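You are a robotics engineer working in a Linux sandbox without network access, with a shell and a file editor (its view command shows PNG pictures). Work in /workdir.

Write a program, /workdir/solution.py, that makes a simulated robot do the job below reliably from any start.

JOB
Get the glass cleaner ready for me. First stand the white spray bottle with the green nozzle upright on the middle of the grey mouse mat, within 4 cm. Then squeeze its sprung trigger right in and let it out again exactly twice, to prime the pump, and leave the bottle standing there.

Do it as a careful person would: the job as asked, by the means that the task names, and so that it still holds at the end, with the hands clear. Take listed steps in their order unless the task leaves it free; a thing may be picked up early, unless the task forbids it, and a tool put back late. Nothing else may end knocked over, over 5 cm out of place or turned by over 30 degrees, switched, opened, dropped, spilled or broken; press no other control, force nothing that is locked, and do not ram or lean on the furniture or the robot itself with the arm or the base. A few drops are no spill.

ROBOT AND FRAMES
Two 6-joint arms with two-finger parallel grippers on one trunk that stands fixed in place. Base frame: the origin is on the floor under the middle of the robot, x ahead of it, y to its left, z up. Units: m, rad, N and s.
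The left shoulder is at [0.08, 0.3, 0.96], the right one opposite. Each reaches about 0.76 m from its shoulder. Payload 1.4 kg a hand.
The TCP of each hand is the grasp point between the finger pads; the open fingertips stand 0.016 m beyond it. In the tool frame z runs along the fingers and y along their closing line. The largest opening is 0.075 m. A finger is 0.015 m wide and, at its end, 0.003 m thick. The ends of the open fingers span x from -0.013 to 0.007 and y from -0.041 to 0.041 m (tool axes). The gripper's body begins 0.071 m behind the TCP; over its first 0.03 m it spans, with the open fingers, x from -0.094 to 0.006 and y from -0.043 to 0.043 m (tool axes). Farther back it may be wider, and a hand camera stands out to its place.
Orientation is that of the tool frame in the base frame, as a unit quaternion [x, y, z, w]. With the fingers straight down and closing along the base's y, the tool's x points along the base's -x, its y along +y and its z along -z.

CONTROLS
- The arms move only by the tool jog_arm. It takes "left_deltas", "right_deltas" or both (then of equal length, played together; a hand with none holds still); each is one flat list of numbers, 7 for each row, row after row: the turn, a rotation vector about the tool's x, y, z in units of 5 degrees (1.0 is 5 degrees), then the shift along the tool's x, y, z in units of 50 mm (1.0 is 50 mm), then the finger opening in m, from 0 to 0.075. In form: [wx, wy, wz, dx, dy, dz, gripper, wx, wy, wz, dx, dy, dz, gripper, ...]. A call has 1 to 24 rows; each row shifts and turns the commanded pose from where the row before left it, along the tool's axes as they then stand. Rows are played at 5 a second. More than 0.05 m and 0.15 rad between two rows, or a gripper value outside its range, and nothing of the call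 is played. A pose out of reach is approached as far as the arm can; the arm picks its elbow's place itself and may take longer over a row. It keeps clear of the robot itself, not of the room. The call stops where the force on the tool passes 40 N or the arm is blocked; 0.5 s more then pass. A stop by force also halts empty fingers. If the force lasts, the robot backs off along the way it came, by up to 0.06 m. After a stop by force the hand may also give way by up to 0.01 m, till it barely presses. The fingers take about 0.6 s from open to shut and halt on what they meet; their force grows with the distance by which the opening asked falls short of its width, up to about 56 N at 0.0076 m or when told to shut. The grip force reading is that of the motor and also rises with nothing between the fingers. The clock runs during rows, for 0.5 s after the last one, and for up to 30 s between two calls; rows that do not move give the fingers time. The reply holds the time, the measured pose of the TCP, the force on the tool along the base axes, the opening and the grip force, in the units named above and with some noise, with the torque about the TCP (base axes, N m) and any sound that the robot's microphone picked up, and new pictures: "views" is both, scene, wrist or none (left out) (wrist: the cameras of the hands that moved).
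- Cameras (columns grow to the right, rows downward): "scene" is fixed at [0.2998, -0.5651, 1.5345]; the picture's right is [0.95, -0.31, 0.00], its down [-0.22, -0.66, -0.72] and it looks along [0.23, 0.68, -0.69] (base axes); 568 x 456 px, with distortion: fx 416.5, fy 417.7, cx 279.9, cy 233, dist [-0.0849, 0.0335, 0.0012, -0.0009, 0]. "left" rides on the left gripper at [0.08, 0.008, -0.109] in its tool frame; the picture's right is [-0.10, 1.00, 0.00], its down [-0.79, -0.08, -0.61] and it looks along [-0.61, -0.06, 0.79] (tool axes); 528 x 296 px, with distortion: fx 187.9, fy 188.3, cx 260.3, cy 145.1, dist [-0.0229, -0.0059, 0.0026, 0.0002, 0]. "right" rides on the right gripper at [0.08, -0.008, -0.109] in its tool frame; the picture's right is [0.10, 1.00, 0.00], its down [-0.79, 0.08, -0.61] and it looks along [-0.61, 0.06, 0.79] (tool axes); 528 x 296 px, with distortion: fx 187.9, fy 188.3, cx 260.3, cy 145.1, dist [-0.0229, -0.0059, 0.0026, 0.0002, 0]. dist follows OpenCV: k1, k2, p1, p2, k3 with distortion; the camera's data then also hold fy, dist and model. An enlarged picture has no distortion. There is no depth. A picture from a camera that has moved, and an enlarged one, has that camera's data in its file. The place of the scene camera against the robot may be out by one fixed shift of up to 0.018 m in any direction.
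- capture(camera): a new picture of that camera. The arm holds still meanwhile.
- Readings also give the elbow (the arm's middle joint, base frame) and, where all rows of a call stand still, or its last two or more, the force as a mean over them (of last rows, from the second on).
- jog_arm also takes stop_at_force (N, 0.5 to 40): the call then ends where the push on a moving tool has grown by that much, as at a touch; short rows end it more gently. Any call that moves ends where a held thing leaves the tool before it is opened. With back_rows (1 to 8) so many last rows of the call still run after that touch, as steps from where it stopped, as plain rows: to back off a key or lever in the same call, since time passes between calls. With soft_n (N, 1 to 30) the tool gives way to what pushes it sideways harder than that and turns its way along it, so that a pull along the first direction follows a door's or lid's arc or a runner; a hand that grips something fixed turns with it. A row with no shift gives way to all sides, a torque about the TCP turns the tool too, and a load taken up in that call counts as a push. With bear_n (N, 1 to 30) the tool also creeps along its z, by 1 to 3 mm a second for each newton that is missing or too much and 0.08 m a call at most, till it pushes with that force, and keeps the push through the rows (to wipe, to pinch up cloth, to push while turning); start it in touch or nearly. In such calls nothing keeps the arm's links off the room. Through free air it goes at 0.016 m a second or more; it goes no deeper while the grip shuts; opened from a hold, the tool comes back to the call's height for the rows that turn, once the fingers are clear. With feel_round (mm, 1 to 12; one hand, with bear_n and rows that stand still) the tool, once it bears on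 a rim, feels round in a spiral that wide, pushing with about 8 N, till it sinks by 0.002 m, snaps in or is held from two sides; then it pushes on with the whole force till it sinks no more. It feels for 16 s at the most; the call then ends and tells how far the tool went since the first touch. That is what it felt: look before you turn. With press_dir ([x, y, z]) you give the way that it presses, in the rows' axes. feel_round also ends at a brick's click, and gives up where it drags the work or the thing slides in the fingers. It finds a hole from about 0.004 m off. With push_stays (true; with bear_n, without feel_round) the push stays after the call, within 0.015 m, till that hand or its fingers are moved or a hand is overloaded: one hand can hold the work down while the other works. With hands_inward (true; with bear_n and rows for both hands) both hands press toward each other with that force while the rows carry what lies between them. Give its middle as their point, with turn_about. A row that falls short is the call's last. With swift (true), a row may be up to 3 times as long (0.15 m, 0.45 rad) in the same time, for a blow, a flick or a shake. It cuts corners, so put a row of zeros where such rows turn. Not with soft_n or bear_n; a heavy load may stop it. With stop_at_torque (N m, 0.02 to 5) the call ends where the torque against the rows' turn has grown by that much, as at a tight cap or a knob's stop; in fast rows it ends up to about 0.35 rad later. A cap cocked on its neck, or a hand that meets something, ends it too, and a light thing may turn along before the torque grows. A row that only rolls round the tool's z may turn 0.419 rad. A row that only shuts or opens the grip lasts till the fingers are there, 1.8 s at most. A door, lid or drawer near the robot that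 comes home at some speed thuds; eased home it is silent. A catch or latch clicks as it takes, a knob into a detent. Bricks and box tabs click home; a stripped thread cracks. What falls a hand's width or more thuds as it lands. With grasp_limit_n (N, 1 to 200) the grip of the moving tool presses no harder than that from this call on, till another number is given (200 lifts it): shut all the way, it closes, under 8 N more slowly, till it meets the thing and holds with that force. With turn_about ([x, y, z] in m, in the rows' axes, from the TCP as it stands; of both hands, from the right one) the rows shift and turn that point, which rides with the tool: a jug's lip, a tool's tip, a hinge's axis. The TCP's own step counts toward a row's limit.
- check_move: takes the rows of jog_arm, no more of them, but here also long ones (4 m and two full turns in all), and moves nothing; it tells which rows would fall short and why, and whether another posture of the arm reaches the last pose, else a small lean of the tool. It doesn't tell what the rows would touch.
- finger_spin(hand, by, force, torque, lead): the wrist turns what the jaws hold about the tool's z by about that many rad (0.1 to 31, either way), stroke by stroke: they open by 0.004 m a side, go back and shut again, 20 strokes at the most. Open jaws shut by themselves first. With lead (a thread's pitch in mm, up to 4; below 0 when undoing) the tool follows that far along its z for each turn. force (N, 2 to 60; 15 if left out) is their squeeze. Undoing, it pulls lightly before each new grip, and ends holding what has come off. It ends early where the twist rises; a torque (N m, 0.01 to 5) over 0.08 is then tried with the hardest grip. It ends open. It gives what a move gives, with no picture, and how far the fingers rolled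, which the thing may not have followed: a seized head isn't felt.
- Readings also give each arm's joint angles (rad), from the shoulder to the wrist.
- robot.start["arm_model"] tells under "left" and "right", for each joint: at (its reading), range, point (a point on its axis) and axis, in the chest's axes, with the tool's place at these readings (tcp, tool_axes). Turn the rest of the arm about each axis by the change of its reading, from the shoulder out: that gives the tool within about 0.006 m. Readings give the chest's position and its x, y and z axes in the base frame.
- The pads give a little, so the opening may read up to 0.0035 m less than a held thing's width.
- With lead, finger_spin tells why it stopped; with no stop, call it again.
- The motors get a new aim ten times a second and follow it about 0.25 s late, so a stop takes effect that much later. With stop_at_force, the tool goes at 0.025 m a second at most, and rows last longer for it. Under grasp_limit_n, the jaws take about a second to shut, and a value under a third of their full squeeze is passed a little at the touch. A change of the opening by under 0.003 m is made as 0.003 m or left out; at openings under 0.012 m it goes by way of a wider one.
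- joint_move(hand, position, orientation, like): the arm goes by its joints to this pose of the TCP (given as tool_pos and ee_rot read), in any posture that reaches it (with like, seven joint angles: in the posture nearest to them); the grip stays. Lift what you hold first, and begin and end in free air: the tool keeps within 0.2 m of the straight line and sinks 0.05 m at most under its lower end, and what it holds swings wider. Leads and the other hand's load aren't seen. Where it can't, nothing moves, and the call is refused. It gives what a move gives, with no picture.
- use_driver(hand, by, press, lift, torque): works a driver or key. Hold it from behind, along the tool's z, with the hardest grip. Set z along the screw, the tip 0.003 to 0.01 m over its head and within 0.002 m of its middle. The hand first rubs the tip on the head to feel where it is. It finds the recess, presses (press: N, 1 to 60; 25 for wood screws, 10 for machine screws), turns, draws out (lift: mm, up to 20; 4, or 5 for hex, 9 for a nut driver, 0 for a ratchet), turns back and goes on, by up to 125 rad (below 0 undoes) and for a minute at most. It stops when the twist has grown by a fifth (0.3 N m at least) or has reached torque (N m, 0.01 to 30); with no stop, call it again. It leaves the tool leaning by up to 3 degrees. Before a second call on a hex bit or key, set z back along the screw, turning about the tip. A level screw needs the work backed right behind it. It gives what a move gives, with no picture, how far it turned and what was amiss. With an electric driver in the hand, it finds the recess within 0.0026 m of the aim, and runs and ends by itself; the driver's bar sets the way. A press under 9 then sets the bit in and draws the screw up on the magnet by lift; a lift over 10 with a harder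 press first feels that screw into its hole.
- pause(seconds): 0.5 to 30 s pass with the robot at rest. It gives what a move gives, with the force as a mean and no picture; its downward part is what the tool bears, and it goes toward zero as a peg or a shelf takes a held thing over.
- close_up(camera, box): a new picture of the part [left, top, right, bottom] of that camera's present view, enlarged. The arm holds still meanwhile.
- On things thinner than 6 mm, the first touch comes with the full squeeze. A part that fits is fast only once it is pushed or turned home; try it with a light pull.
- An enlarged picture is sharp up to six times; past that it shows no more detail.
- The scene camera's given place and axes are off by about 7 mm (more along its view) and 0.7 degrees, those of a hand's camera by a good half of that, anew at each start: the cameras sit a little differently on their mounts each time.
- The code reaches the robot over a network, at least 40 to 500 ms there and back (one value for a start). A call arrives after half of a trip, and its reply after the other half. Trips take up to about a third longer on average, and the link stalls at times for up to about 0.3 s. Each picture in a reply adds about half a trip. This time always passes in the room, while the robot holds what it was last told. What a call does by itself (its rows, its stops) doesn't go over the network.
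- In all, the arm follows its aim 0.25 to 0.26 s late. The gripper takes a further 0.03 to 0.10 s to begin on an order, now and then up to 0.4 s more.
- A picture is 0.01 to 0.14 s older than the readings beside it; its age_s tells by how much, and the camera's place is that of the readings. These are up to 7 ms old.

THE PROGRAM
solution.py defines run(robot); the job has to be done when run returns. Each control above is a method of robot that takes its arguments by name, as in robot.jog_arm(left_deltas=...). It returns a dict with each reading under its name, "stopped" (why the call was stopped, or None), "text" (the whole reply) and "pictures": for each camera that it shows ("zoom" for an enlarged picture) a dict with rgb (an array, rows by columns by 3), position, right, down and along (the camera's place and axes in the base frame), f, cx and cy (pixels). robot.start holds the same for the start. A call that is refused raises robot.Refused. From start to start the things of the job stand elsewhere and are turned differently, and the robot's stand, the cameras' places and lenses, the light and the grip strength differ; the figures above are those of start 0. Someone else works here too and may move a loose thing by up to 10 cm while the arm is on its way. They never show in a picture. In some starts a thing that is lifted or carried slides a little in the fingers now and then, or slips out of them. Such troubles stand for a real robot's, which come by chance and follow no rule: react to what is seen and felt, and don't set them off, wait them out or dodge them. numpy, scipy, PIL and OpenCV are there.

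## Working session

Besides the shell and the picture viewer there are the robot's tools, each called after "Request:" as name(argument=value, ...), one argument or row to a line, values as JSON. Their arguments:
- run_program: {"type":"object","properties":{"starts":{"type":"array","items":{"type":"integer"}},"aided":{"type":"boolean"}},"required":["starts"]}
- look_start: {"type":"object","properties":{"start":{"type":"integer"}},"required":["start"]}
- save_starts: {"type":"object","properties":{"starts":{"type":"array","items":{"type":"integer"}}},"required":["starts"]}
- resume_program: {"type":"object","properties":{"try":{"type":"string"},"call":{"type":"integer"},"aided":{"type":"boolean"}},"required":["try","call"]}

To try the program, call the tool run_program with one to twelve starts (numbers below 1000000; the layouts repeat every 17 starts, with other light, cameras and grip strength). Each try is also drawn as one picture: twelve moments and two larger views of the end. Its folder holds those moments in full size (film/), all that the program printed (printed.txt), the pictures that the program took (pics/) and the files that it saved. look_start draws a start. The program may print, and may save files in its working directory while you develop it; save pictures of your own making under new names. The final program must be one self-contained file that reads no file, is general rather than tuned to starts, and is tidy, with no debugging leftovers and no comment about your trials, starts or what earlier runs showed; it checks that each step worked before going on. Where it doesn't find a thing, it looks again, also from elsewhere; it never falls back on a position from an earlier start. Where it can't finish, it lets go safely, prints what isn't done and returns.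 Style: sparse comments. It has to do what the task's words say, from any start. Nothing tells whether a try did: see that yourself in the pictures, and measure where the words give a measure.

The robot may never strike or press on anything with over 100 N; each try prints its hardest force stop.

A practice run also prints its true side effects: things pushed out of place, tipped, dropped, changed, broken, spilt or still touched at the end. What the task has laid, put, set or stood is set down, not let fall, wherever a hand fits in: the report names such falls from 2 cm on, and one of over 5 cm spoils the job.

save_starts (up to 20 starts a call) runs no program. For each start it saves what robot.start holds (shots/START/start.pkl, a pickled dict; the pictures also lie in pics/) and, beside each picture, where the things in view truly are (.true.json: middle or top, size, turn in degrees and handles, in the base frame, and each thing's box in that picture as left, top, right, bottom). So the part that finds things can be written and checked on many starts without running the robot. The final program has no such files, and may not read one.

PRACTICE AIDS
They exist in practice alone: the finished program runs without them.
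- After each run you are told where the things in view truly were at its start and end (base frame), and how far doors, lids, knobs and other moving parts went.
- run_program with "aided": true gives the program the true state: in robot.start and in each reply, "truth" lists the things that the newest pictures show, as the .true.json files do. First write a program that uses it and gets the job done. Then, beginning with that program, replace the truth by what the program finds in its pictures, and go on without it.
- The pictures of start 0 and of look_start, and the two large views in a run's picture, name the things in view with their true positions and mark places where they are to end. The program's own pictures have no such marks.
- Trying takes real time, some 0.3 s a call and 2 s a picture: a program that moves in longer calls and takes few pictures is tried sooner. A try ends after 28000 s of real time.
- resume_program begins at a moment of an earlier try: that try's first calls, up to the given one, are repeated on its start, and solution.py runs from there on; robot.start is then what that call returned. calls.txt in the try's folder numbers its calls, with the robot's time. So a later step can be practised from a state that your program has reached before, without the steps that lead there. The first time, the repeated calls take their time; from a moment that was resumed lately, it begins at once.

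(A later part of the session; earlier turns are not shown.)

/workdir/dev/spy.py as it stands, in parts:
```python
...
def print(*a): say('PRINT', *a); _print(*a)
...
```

View /workdir/runs/039_start3400/film.png

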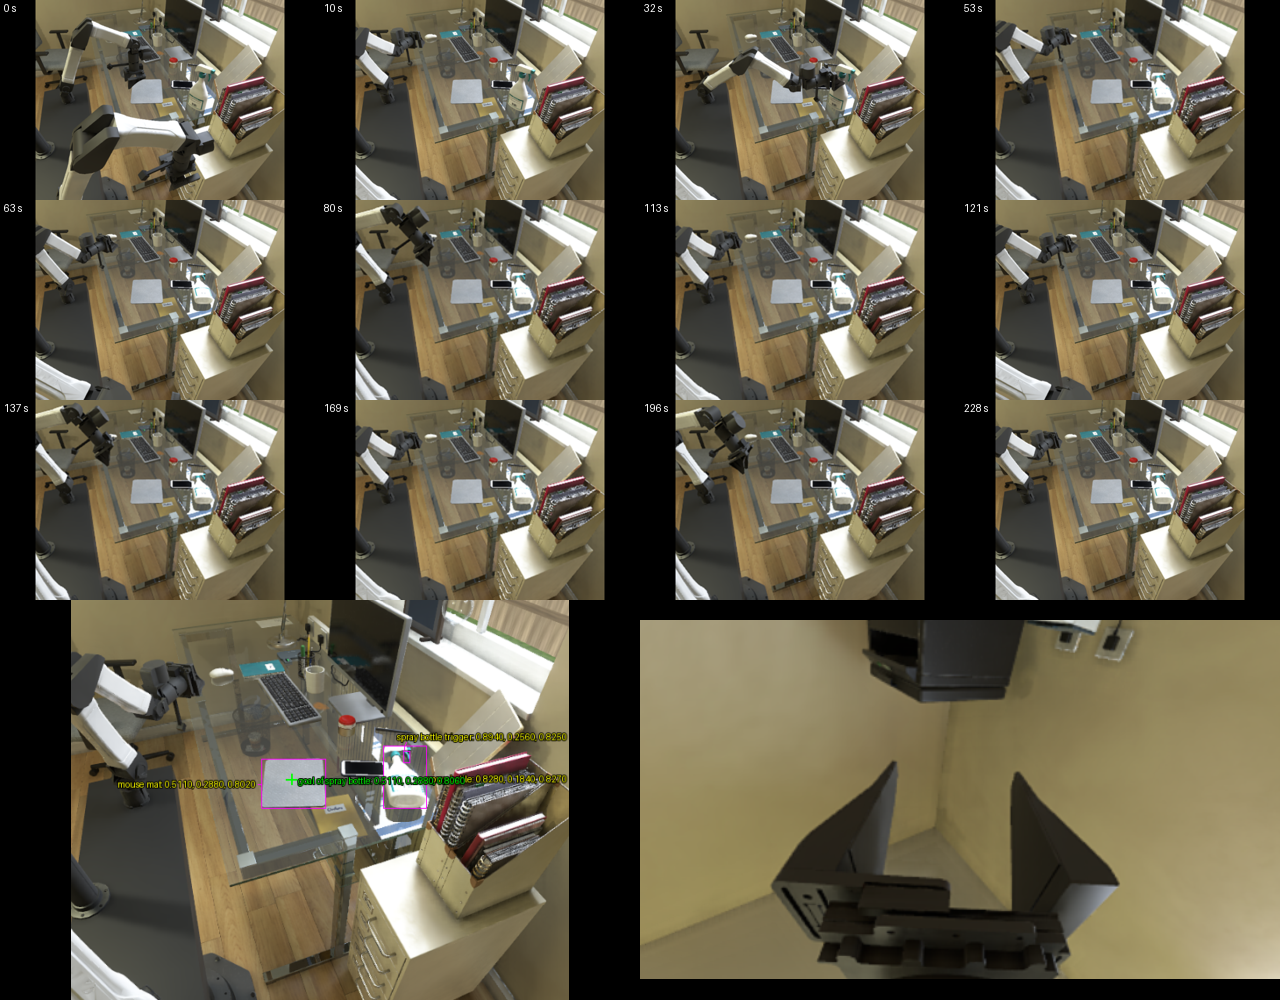

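```bash
cd /workdir; cat src/40_hand.py; cat src/00_head.py; head -60 runs/039_start3400/calls.txt; ls runs/039_start3400/pics | head -60
```

```text
# ---------------------------------------------------------------- the arms

WRIST = np.array([-0.044, 0, -0.167])
UPPER_ARM, FOREARM, WRIST_LINK, SHOULDER = 0.264, 0.252, 0.074, 0.02
WEIGHT = 9.8
PART_WEIGHT = 3.0
STANDOFFS = (0.16, 0.145, 0.13, 0.115)
HAND_POINTS = np.array([(0, y, z) for y in (-0.04, 0, 0.04) for z in (0.016, -0.03, -0.08, -0.13, -0.18, -0.24)])


def level(yaw, pitch=0.0):
    """Fingers horizontal with the camera beneath; a positive pitch lowers the tips."""
    return rot([0, 0, yaw]) @ rot([0, np.pi / 2 + pitch, 0])


def drawn_back(pose, distance):
    return shifted(pose, -distance * unit(pose[:3, 2] * [1, 1, 0]))


def between(a, b, t):
    return frame(a[:3, :3] @ rot(t * rotvec(a[:3, :3].T @ b[:3, :3])), a[:3, 3] + t * (b[:3, 3] - a[:3, 3]))


def ease(t):
    return t * t * (3 - 2 * t)


def corner(a, b, opposite):
    """The angle between two sides of a triangle."""
    return np.arccos(np.clip((a * a + b * b - opposite * opposite) / (2 * a * b), -1, 1))


def zoom_on(robot, camera, view, point, radius):
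    """An enlarged picture of what lies round a point."""
    half = np.clip(radius * view.scale(point), 25, view.size[1] / 2 - 1)
    middle = np.clip(view.project(point), half, view.size - half)
    return robot.close_up(camera=camera, box=np.r_[middle - half, middle + half].tolist())["pictures"]["zoom"]


class Hand:
    """One arm. Its poses are the readings, corrected by the lean that its camera has shown."""

    def __init__(self, robot, side):
        self.robot, self.side, self.sign = robot, side, 1 if side == "left" else -1
        self.reply, self.opening, self.lean = robot.start, OPEN, np.zeros(2)
        joints = np.array(robot.start["arm_model"][side]["point"]) + robot.start["chest position"]
        self.base = np.r_[joints[0, :2], joints[1, 2]]
        self.aim = self.pose
        self.lens = robot.start["pictures"][side]
        self.mount = inverse(self.pose) @ camera_pose(self.lens)
        self.calibrated = False
        self.misses = []

    def read(self, name):
        return np.array(self.reply[f"{self.side}_{name}"])

    @property
    def pose(self):
        return self.leaned(frame(Rotation.from_quat(self.read("ee_rot")).as_matrix(), self.read("tool_pos")), 1)

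    @property
    def width(self):
        return float(self.read("grip_width"))

    @property
    def holds(self):
        return 0.022 < self.width < 0.039

    def hinge(self, pose):
        """The common direction of the shoulder's, elbow's and wrist's axes."""
        return unit(np.cross(UP, apply(pose, WRIST) - self.base))

    def leaned(self, pose, sign):
        pitch, roll = sign * self.lean
        return frame(rot(pitch * self.hinge(pose)) @ pose[:3, :3] @ rot([0, 0, roll]), pose[:3, 3])

    def braced(self, pose, load):
        """Where to aim so that the soft joints hold a level pose under a load."""
        hinge = self.hinge(pose)
        out = np.cross(hinge, UP)
        shoulder, wrist = self.base + SHOULDER * out, apply(pose, WRIST) - WRIST_LINK * out
        span = np.linalg.norm(wrist - shoulder)
        elbow = shoulder + rot(-corner(UPPER_ARM, span, FOREARM) * hinge) @ (wrist - shoulder) * UPPER_ARM / span
        aim = pose
        for joint, stiffness in ((wrist, 10), (elbow, 80), (shoulder, 80)):
            R = rot(-hinge * load * ((pose[:3, 3] - joint) @ out) / stiffness)
            aim = frame(R, joint - R @ joint) @ aim
        return aim

    def strains(self, pose):
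        """How near a pose takes the wrist's pitch, the wrist's yaw and the elbow to their limits; 1 is out of reach."""
        wrist = apply(pose, WRIST) - self.base
        bend = abs(wrap(heading(pose[:, 2]) - heading(wrist)))
        rise = np.arctan2(pose[2, 2], np.hypot(*pose[:2, 2]) * max(np.cos(bend), 0.1))
        out, up = np.hypot(*wrist[:2]) - SHOULDER - WRIST_LINK * np.cos(rise), wrist[2] - WRIST_LINK * np.sin(rise)
        span = np.hypot(out, up)
        droop = corner(FOREARM, span, UPPER_ARM) - np.arctan2(up, out)
        return (droop + rise - 0.7) / 0.55, bend / (80 * DEG), max((span - 0.385) / 0.12, (0.2 - span) / 0.09)

    def strain(self, pose):
        return max(self.strains(pose))

    def cocked(self, pose):
        return self.strains(pose)[0]

    def reaches(self, pose):
        return self.strain(pose) < 1 and self.strain(drawn_back(pose, 0.1)) < 1.08

    def effort(self, pose):
        """How awkward it is to reach a grip; directions that have failed count extra."""
        strain = max(self.strain(pose), self.strain(drawn_back(pose, STANDOFFS[-1])))
        way = heading(pose[:, 2])
        failures = sum(abs(wrap(way - miss)) < 15 * DEG for miss in self.misses)
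        return np.inf if strain >= 1 else strain ** 2 + 3 * strain ** 8 + 0.3 * (way / (60 * DEG)) ** 4 + 1.5 * failures

    def play(self, poses, openings=None):
        """Move the aim by the steps between the poses."""
        read = [self.leaned(pose, -1) for pose in poses]
        steps = [inverse(a) @ b for a, b in zip(read, read[1:])]
        openings = [self.opening] * len(steps) if openings is None else openings
        rows = [[*rotvec(s[:3, :3]) / (5 * DEG), *s[:3, 3] / 0.05, w] for s, w in zip(steps, openings)]
        offset = self.aim @ inverse(poses[0])
        for i in range(0, len(rows), 24):
            self.reply = self.robot.jog_arm(**{f"{self.side}_deltas": np.ravel(rows[i:i + 24]).tolist()})
            stopped = self.reply["stopped"]
            short = next((text for name, text in self.reply.items() if "out of reach" in name), None)
            if stopped or short:
                self.aim = self.pose if stopped else offset @ poses[i + int(re.search(r"\d+", short)[0]) - 1]
                self.opening = min(openings[i:i + 24])
                raise Trouble(f"the {self.side} arm did not get through: {stopped or short}")
        self.aim, self.opening = offset @ poses[-1], openings[-1]

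    def go(self, path, speed):
        """Go along path(0..1), easing in and out."""
        poses = [path(t) for t in np.linspace(0, 1, 21)]
        steps = [inverse(a) @ b for a, b in zip(poses, poses[1:])]
        pace = max(max(np.linalg.norm(s[:3, 3]), 0.3 * np.linalg.norm(rotvec(s[:3, :3]))) for s in steps)
        self.play([path(t) for t in ease(np.linspace(0, 1, int(150 * pace / speed) + 3))])

    def move(self, goal, speed):
        start = self.pose
        self.go(lambda t: between(start, goal, t), speed)

    def advance(self, goal, speed):
        """Line up, then end with a straight run ahead, so that the joints' friction always lags the same way."""
        start = self.pose
        run_up = drawn_back(goal, max((goal - start)[:3, 3] @ goal[:3, 2] - 0.02, 0.025))
        self.go(lambda t: between(start, run_up, 2 * t) if t < 0.5 else between(run_up, goal, 2 * t - 1), speed)

    def withdraw(self, distance):
        """Draw straight back, slowly; near the shoulder the tips go down to spare the wrist."""
        start = shifted(self.pose, 0.004 * UP)
        goals = [drawn_back(frame(level(heading(start[:, 2]), pitch * DEG), start[:3, 3]), distance)
                 for pitch in (-4, 2, 8, 14, 20)]
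        self.move(min(goals, key=lambda goal: max(self.cocked(goal), 0.8)), 0.05)

    def aim_at(self, aim):
        """Move the aim to a pose, as far as the wrist can pitch up."""
        start = self.aim
        part = max(t for t in np.linspace(0, 1, 11) if t == 0 or self.cocked(between(start, aim, t)) < 0.97)
        self.go(lambda t: between(start, aim, part * t), 0.08)

    def hop(self, goal, lift):
        """Lift the held bottle, carry it and lower it in one call, as a call may not end with joints sagging so far."""
        start, rows = self.pose, np.arange(1, 25)
        pace = np.interp(rows, [3, 7, 16, 20], [0, 1, 1, 0])
        way = np.cumsum(pace) / pace.sum()
        heights = np.interp(rows, [0, 4, 18, 23], [0, lift, lift, 0])
        loads = np.interp(rows, [0, 3, 19, 24], [PART_WEIGHT, WEIGHT, WEIGHT, PART_WEIGHT])
        aims = [self.braced(shifted(between(start, goal, t), height * UP), load)
                for t, height, load in zip(way, heights, loads)]
        if max(map(self.cocked, aims)) > 1:
            self.misses.append(heading(start[:, 2]))
            raise Trouble("the wrist cannot carry the bottle in this grip")
        self.aim_at(self.braced(start, PART_WEIGHT))
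        self.play([self.aim] + aims)

    def grip(self, *openings):
        self.play([self.pose] * (len(openings) + 1), openings)

    def swing(self, start, goal, dip, hop):
        """A path that turns about the arm's base, drawn in by dip and raised by hop on the way."""
        ends = []
        for pose in (start, goal):
            wrist = apply(pose, WRIST) - self.base
            ends.append((heading(wrist), frame(rot([0, 0, -heading(wrist)]) @ pose[:3, :3],
                                               [np.hypot(*wrist[:2]), 0, wrist[2]])))

        def path(t):
            bulge = np.sin(np.pi * t)
            local = between(ends[0][1], ends[1][1], ease(t) if dip or hop else t)
            turn = ends[0][0] + (ease(t) if dip or hop else t) * (ends[1][0] - ends[0][0])
            local = shifted(local, [-dip * bulge, 0, hop * bulge])
            return frame(rot([0, 0, turn]), self.base) @ local @ frame(p=-WRIST)
        return path

    def travel(self, goal, bottle=None):
        """Go to a pose by the plainest way that keeps clear of the bottle."""
        start, ticks = self.pose, np.linspace(0, 1, 25)

        def room(pose):
            if bottle is None:
                return 1.0
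            aside = np.linalg.norm((apply(pose, HAND_POINTS) - apply(bottle, COLLAR))[:, :2], axis=1).min()
            return max(aside, pose[2, 3] - DESK - 0.30)

        needed = min(room(start), room(goal), 0.14) - 0.01
        limit = max(self.strain(start), self.strain(goal), 0.95) + 0.02
        paths = [self.swing(start, goal, dip, hop) for hop in (0, 0.3) for dip in (0, 0.04, 0.08, 0.12, 0.16)]
        faults = [max(max(10 * (needed - room(p)), self.strain(p) - limit, 0) for p in map(path, ticks)) for path in paths]
        if min(faults) > 0.3:
            raise Trouble(f"the {self.side} arm has no free way")
        self.go(paths[int(np.argmin(faults))], 0.2)

    def park(self, bottle, yaw):
        R = level(self.sign * yaw)
        goal = frame(R, self.base + [0, 0, 0.08] + 0.38 * R[:, 2])
        if np.linalg.norm(goal[:3, 3] - self.pose[:3, 3]) > 0.02:
            self.travel(goal, bottle)

    def look_round(self, bottle, yaw):
        """A view of the desk from this hand's side of it, turned inward by yaw."""
        self.calibrate()
        turned = frame(rot(-self.sign * yaw * UP), self.base)
        self.travel(turned @ frame(level(0, 60 * DEG), [0.21, 0, 0.3]) @ frame(p=-WRIST), bottle)
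        return View(self.robot.capture(camera=self.side)["pictures"][self.side], self.pose @ self.mount)

    def calibrate(self):
        """Find how the camera really sits, from its view of the open fingers."""
        if not self.calibrated:
            picture = zoom_on(self.robot, self.side, View(self.lens, self.mount), np.array([-0.008, 0, -0.005]), 0.075)
            fingers, share = fingers_in(View(picture, self.mount), self.width)
            if share > 0.75:
                self.mount, self.calibrated = inverse(fingers) @ self.mount, True

    def look(self, bottle, doubt=0.0):
        pose = self.pose @ self.mount
        return View(zoom_on(self.robot, self.side, View(self.lens, pose), apply(bottle, COLLAR), 0.085 + doubt), pose)

    def parts_at(self, bottle):
        return BOTTLE + hand_solids(inverse(bottle) @ self.pose, self.width)

    def track(self, view, bottle):
        """The bottle near where it is expected, or None."""
        seen, share = track_bottle(view, bottle, self.parts_at(bottle))
        as_expected = np.linalg.norm(apply(seen, COLLAR) - apply(bottle, COLLAR)) < 0.008
        return seen if share > (0.5 if as_expected else 0.55) else None

    def check_hold(self, held):
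        """The bottle's pose in the hand, after any slide."""
        if not self.holds:
            raise Trouble("the fingers do not hold the neck")
        bottle = self.pose @ held
        for needed in (0.56, 0.53, 0.5):
            seen, share = slid_bottle(self.look(bottle), bottle, unit(self.pose[:3, 2] * [1, 1, 0]), self.parts_at)
            if share > needed:
                return inverse(self.pose) @ seen
        return held

    def locate(self, bottle, doubt=0.0):
        """Look at the standing bottle, expected within doubt of a pose. Its upright also gives the hand's lean."""
        view = self.look(bottle, doubt)
        seen = None if doubt else self.track(view, bottle)
        if seen is None:
            seen, mark = bottle_from_near(view, bottle)
            if mark < 0.55:
                raise Trouble(f"the {self.side} camera does not see the bottle")
        pose, tilt = self.pose, np.cross(seen[:3, 2], UP)
        if np.linalg.norm(tilt) > np.sin(12 * DEG):
            raise Trouble("the bottle does not look upright")
        axes = np.c_[self.hinge(pose), pose[:3, 2]][:2]
        self.lean = self.lean + np.linalg.solve(axes.T @ axes + 0.5 * np.eye(2), axes.T @ tilt[:2])
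        seen = self.pose @ inverse(pose) @ seen
        return standing(apply(seen, COLLAR) - COLLAR, heading(seen[:, 0]))


"""Stand the spray bottle on the mouse mat and prime its pump with two squeezes."""
import re
from itertools import product

import cv2
import numpy as np
from scipy.spatial import ConvexHull
from scipy.spatial.transform import Rotation

MM = 0.001
DEG = np.pi / 180
DESK = 0.80
MAT_SIZE = np.array([0.23, 0.19])
MAT_TOP = DESK + 0.003
OPEN = 0.075
UP = np.array([0.0, 0.0, 1.0])


class Trouble(Exception):
    """A step did not work."""


# ---------------------------------------------------------------- geometry

def rot(vector):
    return cv2.Rodrigues(np.asarray(vector, float))[0]


def rotvec(R):
    return Rotation.from_matrix(R).as_rotvec()


def frame(R=np.eye(3), p=(0, 0, 0)):
    T = np.eye(4)
    T[:3, :3], T[:3, 3] = R, p
    return T


def inverse(T):
    return frame(T[:3, :3].T, -T[:3, :3].T @ T[:3, 3])


def apply(T, points):
    return np.asarray(points) @ T[:3, :3].T + T[:3, 3]


def shifted(T, offset):
    return frame(T[:3, :3], T[:3, 3] + offset)


def unit(v):
    return v / (np.linalg.norm(v, axis=-1, keepdims=True) + 1e-12)


def wrap(angle):
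    return (angle + np.pi) % (2 * np.pi) - np.pi


def heading(v):
    return np.arctan2(v[1], v[0])


def gap(a, b):
    """The distance between two poses, seen from above."""
    return float(np.linalg.norm((a - b)[:2, 3]))


1 5.0 s jog_arm
2 10.2 s jog_arm
3 10.3 s capture
4 13.1 s close_up
5 18.7 s jog_arm
6 21.2 s jog_arm
7 21.3 s close_up
8 21.6 s close_up
9 25.4 s jog_arm
10 25.6 s close_up
11 28.4 s jog_arm
12 28.6 s close_up
13 31.2 s jog_arm
14 31.4 s close_up
15 31.9 s capture
16 35.5 s jog_arm
17 35.6 s close_up
18 39.0 s jog_arm
19 41.5 s jog_arm
20 43.4 s jog_arm
21 47.5 s jog_arm
22 53.1 s jog_arm
23 55.4 s jog_arm
24 55.5 s capture
25 57.4 s close_up
26 60.8 s jog_arm
27 62.8 s jog_arm
28 63.0 s capture
29 64.8 s close_up
30 68.8 s jog_arm
31 71.5 s jog_arm
32 71.7 s capture
33 73.5 s close_up
34 75.0 s close_up
35 80.4 s jog_arm
36 80.5 s capture
37 82.3 s jog_arm
38 82.5 s capture
39 84.6 s jog_arm
40 84.8 s capture
41 91.2 s jog_arm
42 92.3 s jog_arm
43 92.5 s close_up
44 97.9 s jog_arm
45 98.0 s capture
46 99.8 s close_up
47 102.9 s jog_arm
48 103.1 s capture
49 105.5 s jog_arm
50 105.7 s capture
51 106.5 s close_up
52 112.8 s jog_arm
53 113.9 s jog_arm
54 114.1 s capture
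55 115.7 s close_up
56 118.8 s jog_arm
57 120.7 s jog_arm
58 120.8 s capture
59 122.5 s close_up
60 126.4 s jog_arm
000_left.json
000_left.png
000_right.json
000_right.png
000_scene.json
000_scene.png
005_scene.json
005_scene.png
006_zoom.json
006_zoom.png
010_zoom.json
010_zoom.png
011_zoom.json
011_zoom.png
014_zoom.json
014_zoom.png
016_zoom.json
016_zoom.png
019_zoom.json
019_zoom.png
020_scene.json
020_scene.png
022_zoom.json
022_zoom.png
032_scene.json
032_scene.png
033_zoom.json
033_zoom.png
037_scene.json
037_scene.png
038_zoom.json
038_zoom.png
042_scene.json
042_scene.png
043_zoom.json
043_zoom.png
044_zoom.json
044_zoom.png
047_left.json
047_left.png
049_left.json
049_left.png
051_left.json
051_left.png
055_zoom.json
055_zoom.png
058_right.json
058_right.png
059_zoom.json
059_zoom.png
061_right.json
061_right.png
064_right.json
064_right.png
065_zoom.json
065_zoom.png
069_scene.json
069_scene.png
070_zoom.json
070_zoom.png
```

```bash
cd /workdir; python3 -c "
from PIL import Image
ims=[Image.open(f'runs/039_start3400/pics/{n}.png').convert('RGB') for n in ['016_zoom','019_zoom','022_zoom','020_scene']]
print([i.size for i in ims])
W=Image.new('RGB',(1200,1100))
for k,i in enumerate(ims):
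    i=i.copy(); i.thumbnail((600,550)); W.paste(i,((k%2)*600,(k//2)*550))
W.save('/tmp/g3400.png')
"; cat runs/039_start3400/pics/022_zoom.json; ls runs/039_start3400/film; for s in 3402 3403 3405; do cat runs/039_start$s/printed.txt; done
```

```text
[(528, 296), (528, 296), (528, 296), (568, 456)]
{"position": [0.6135, 0.0665, 0.9051], "right": [-0.0341, 0.9961, 0.0813], "down": [-0.7003, -0.0818, 0.7091], "along": [0.713, -0.0328, 0.7004], "f": 279.9, "cx": 260.8, "cy": 118.9, "age_s": 0.094}00_0s.png
01_10s.png
02_32s.png
03_53s.png
04_63s.png
05_80s.png
06_113s.png
07_121s.png
08_137s.png
09_169s.png
10_196s.png
11_228s.png
Done: the bottle stands on the middle of the mat and its pump is primed.
Done: the bottle stands on the middle of the mat and its pump is primed.
Done: the bottle stands on the middle of the mat and its pump is primed.
```

View /tmp/g3400.png

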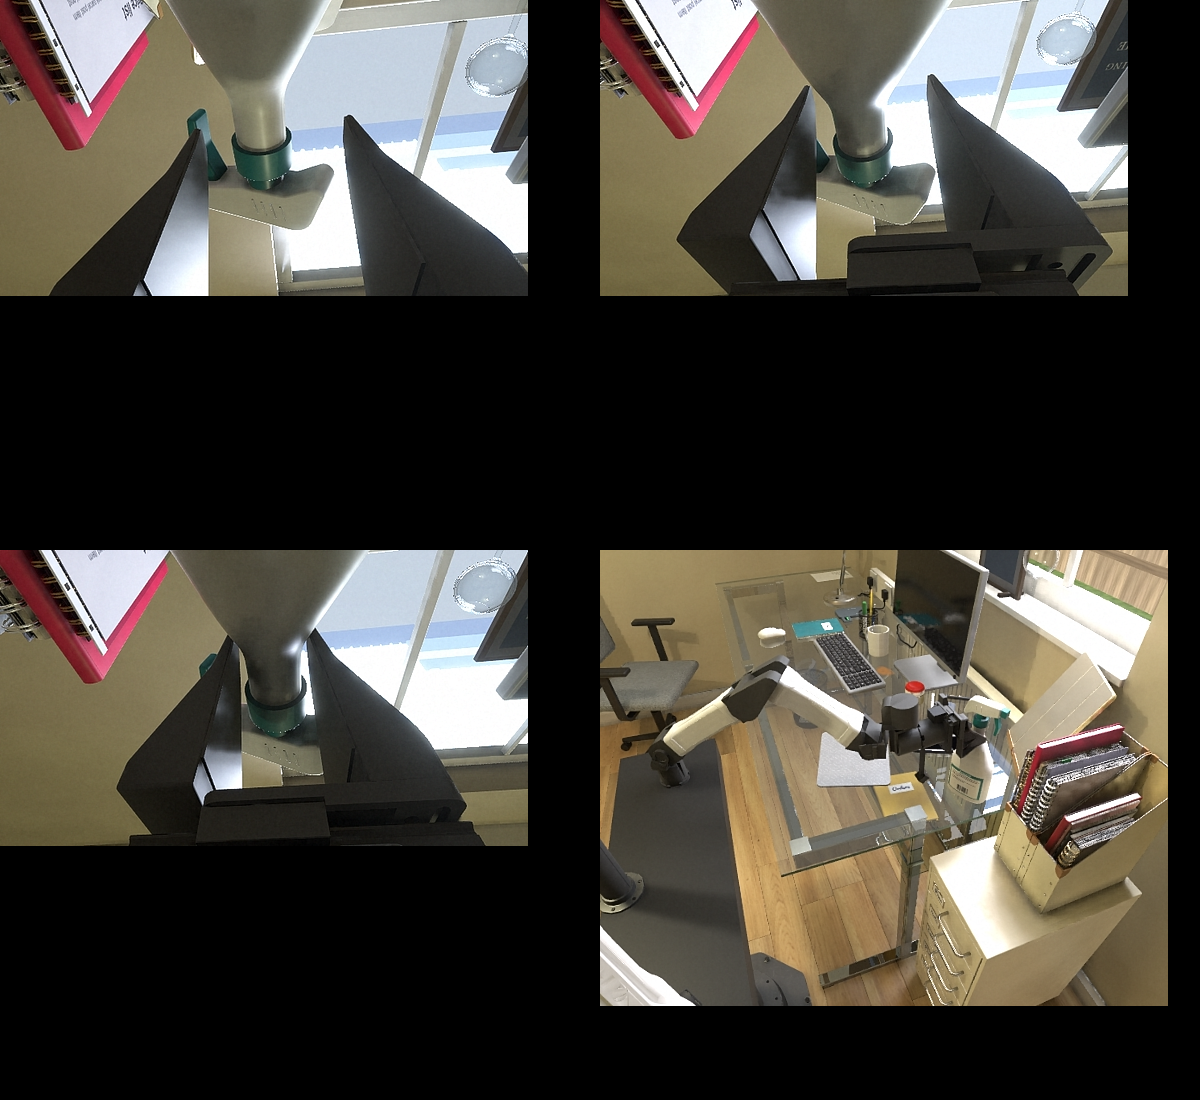

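```bash
cd /workdir; cmp solution.py dev/final_v3.py && echo same; cat build.sh; cat > solution.py <<'EOF'
import numpy as np
def run(robot):
    print({k: v for k, v in robot.start.items() if k.startswith("left") or k in ("stopped", "text", "clock")})
    for i in range(4):
        r = robot.capture(camera="scene")
        print(r.get("clock"), [t for t in r.get("truth", []) if "spray" in str(t.get("name"))])
        r = robot.capture(camera="left")
    robot.pause(seconds=2)
    r = robot.capture(camera="scene")
    print(r.get("clock"), [t for t in r.get("truth", []) if "spray" in str(t.get("name"))])
EOF
```

```text
same
#!/bin/sh
cd /workdir; cat src/*.py > solution.py; [ "$1" = spy ] && cat dev/spy.py >> solution.py; python3 -c "import ast;ast.parse(open('solution.py').read())"
```

Request:
resume_program(
  try="039_start3400",
  call=19,
  aided=true,
)

```text
start 3400: the program ran to its end; ended at 46 s after 10 calls; force stops 0; side effects: glass spray tipped; glass spray was dropped, not set down; spray bottle was let fall 10 cm into its place; picture: runs/040_start3400/film.png
truly, at the start (base frame, m): spray bottle middle [0.736, 0.059, 0.935], turned 117.0 degrees; mouse mat middle [0.511, 0.288, 0.802], turned -109.0 degrees; spray bottle trigger middle [0.753, 0.026, 1.025], turned to -0.0 degrees (shut 0.0, open 20.0); yellow order book cover middle [0.651, 0.251, 0.63], turned to -0.0 degrees (shut 0.0, open 185.0); mobile phone middle [0.75, 0.258, 0.805], turned -115.0 degrees; yellow order book middle [0.647, 0.25, 0.625], turned -6.0 degrees; dial middle [0.78, 0.49, 0.848], turned to 0.0 degrees (shut 0.0, open 355.0); timer middle [0.78, 0.49, 0.817], turned -100.0 degrees
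truly, at the end (base frame, m): spray bottle middle [0.828, 0.184, 0.827], turned 160.0 degrees; mouse mat middle [0.511, 0.288, 0.802], turned -109.0 degrees; spray bottle trigger middle [0.894, 0.256, 0.825], turned to -0.0 degrees (shut 0.0, open 20.0); mobile phone middle [0.746, 0.263, 0.805], turned -113.0 degrees; tablet cover middle [0.997, 0.107, 0.943], turned to -0.0 degrees (shut 0.0, open 180.0); tablet middle [1.001, 0.106, 0.941], turned -118.0 degrees; plastic folder middle [0.892, -0.053, 0.851], turned 0.0 degrees; red hardback notebook middle [0.89, -0.078, 0.864], turned 0.0 degrees; maroon notebook middle [0.894, -0.061, 0.849], turned 0.0 degrees; red hardback notebook cover middle [0.893, -0.084, 0.865], turned to -0.0 degrees (shut 0.0, open 185.0); lilac notebook middle [0.891, -0.099, 0.85], turned -1.0 degrees; lilac notebook cover middle [0.898, -0.109, 0.848], turned to 0.0 degrees (shut 0.0, open 180.0); tablet stand middle [0.984, 0.117, 0.885], turned -118.0 degrees
truly, parts that move: spray bottle trigger turns from 0 (shut) to 20 (open) degrees: -0 at the start, -0 to -0 on the way, -0 at the end; yellow order book cover turns from 0 (shut) to 185 (open) degrees: -0 at the start, -0 to -0 on the way, -0 at the end; dial turns from 0 (shut) to 355 (open) degrees: 0 at the start, 0 to 0 on the way, 0 at the end; tablet cover turns from 0 (shut) to 180 (open) degrees: -0 at the start, -0 to -0 on the way, -0 at the end; red hardback notebook cover turns from 0 (shut) to 185 (open) degrees: -0 at the start, -0 to -0 on the way, -0 at the end; lilac notebook cover turns from 0 (shut) to 180 (open) degrees: 0 at the start, 0 to 0 on the way, 0 at the end; white notebook cover turns from 0 (shut) to 180 (open) degrees: 0 at the start, 0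 to 0 on the way, 0 at the end
 tool's z of: [1.92, -1.92]\nchest position: [0.0, -0.0002, 0.96]\nchest axes: [[1.0, 0.0, 0.0], [0.0, 1.0, 0.0], [0.0, 0.0, 1.0]]\nstopped in row 8 (left hand): the held thing left the tool; the commanded pose is now the measured one", 'clock': 41.5, 'left_tool_pos': [0.6561, 0.1189, 1.1665], 'left_ee_rot': [-0.104, 0.537, -0.021, 0.837], 'left_wrist_force': [-1.8, 0.7, 1.0], 'left_wrist_torque': [-0.06, -0.12, -0.09], 'left_grip_width': 0.0, 'left_finger_force': 38.3, 'left_joint angles': [0.438, 0.585, 0.0, 1.531, -1.033, 2.119, -0.052], 'left_elbow': [0.21, 0.2302, 1.1799], "left joints allow a turn about the tool's z of": [1.92, -1.92]}
None [{'name': 'spray bottle', 'centre': [0.826, 0.185, 0.828], 'size': [0.111, 0.058, 0.27], 'yaw': 160.0, 'tilt': 91, 'foot_top_z': [0.794, 0.861]}, {'name': 'spray bottle trigger', 'centre': [0.892, 0.257, 0.829], 'handles': [[0.896, 0.25, 0.829]], 'moves': 'turns', 'axis': [0.04, -0.03, -1.0], 'pivot': [0.896, 0.28, 0.828], 'now': -0.0, 'shut_open': [0.0, 20.0]}]
None [{'name': 'spray bottle', 'centre': [0.828, 0.184, 0.827], 'size': [0.111, 0.058, 0.27], 'yaw': 160.0, 'tilt': 91, 'foot_top_z': [0.795, 0.86]}, {'name': 'spray bottle trigger', 'centre': [0.894, 0.256, 0.825], 'handles': [[0.898, 0.249, 0.825]], 'moves': 'turns', 'axis': [-0.04, 0.0, -1.0], 'pivot': [0.898, 0.279, 0.825], 'now': -0.0, 'shut_open': [0.0, 20.0]}]
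None [{'name': 'spray bottle', 'centre': [0.828, 0.184, 0.827], 'size': [0.111, 0.058, 0.27], 'yaw': 160.0, 'tilt': 91, 'foot_top_z': [0.795, 0.86]}, {'name': 'spray bottle trigger', 'centre': [0.894, 0.256, 0.825], 'handles': [[0.898, 0.249, 0.825]], 'moves': 'turns', 'axis': [-0.04, 0.0, -1.0], 'pivot': [0.898, 0.279, 0.825], 'now': -0.0, 'shut_open': [0.0, 20.0]}]
None [{'name': 'spray bottle', 'centre': [0.828, 0.184, 0.827], 'size': [0.111, 0.058, 0.27], 'yaw': 160.0, 'tilt': 91, 'foot_top_z': [0.795, 0.86]}, {'name': 'spray bottle trigger', 'centre': [0.894, 0.256, 0.825], 'handles': [[0.898, 0.249, 0.825]], 'moves': 'turns', 'axis': [-0.04, 0.0, -1.0], 'pivot': [0.898, 0.279, 0.825], 'now': -0.0, 'shut_open': [0.0, 20.0]}]
None [{'name': 'spray bottle', 'centre': [0.828, 0.184, 0.827], 'size': [0.111, 0.058, 0.27], 'yaw': 160.0, 'tilt': 91, 'foot_top_z': [0.795, 0.86]}, {'name': 'spray bottle trigger', 'centre': [0.894, 0.256, 0.825], 'handles': [[0.898, 0.249, 0.825]], 'moves': 'turns', 'axis': [-0.04, 0.0, -1.0], 'pivot': [0.898, 0.279, 0.825], 'now': -0.0, 'shut_open': [0.0, 20.0]}]
```

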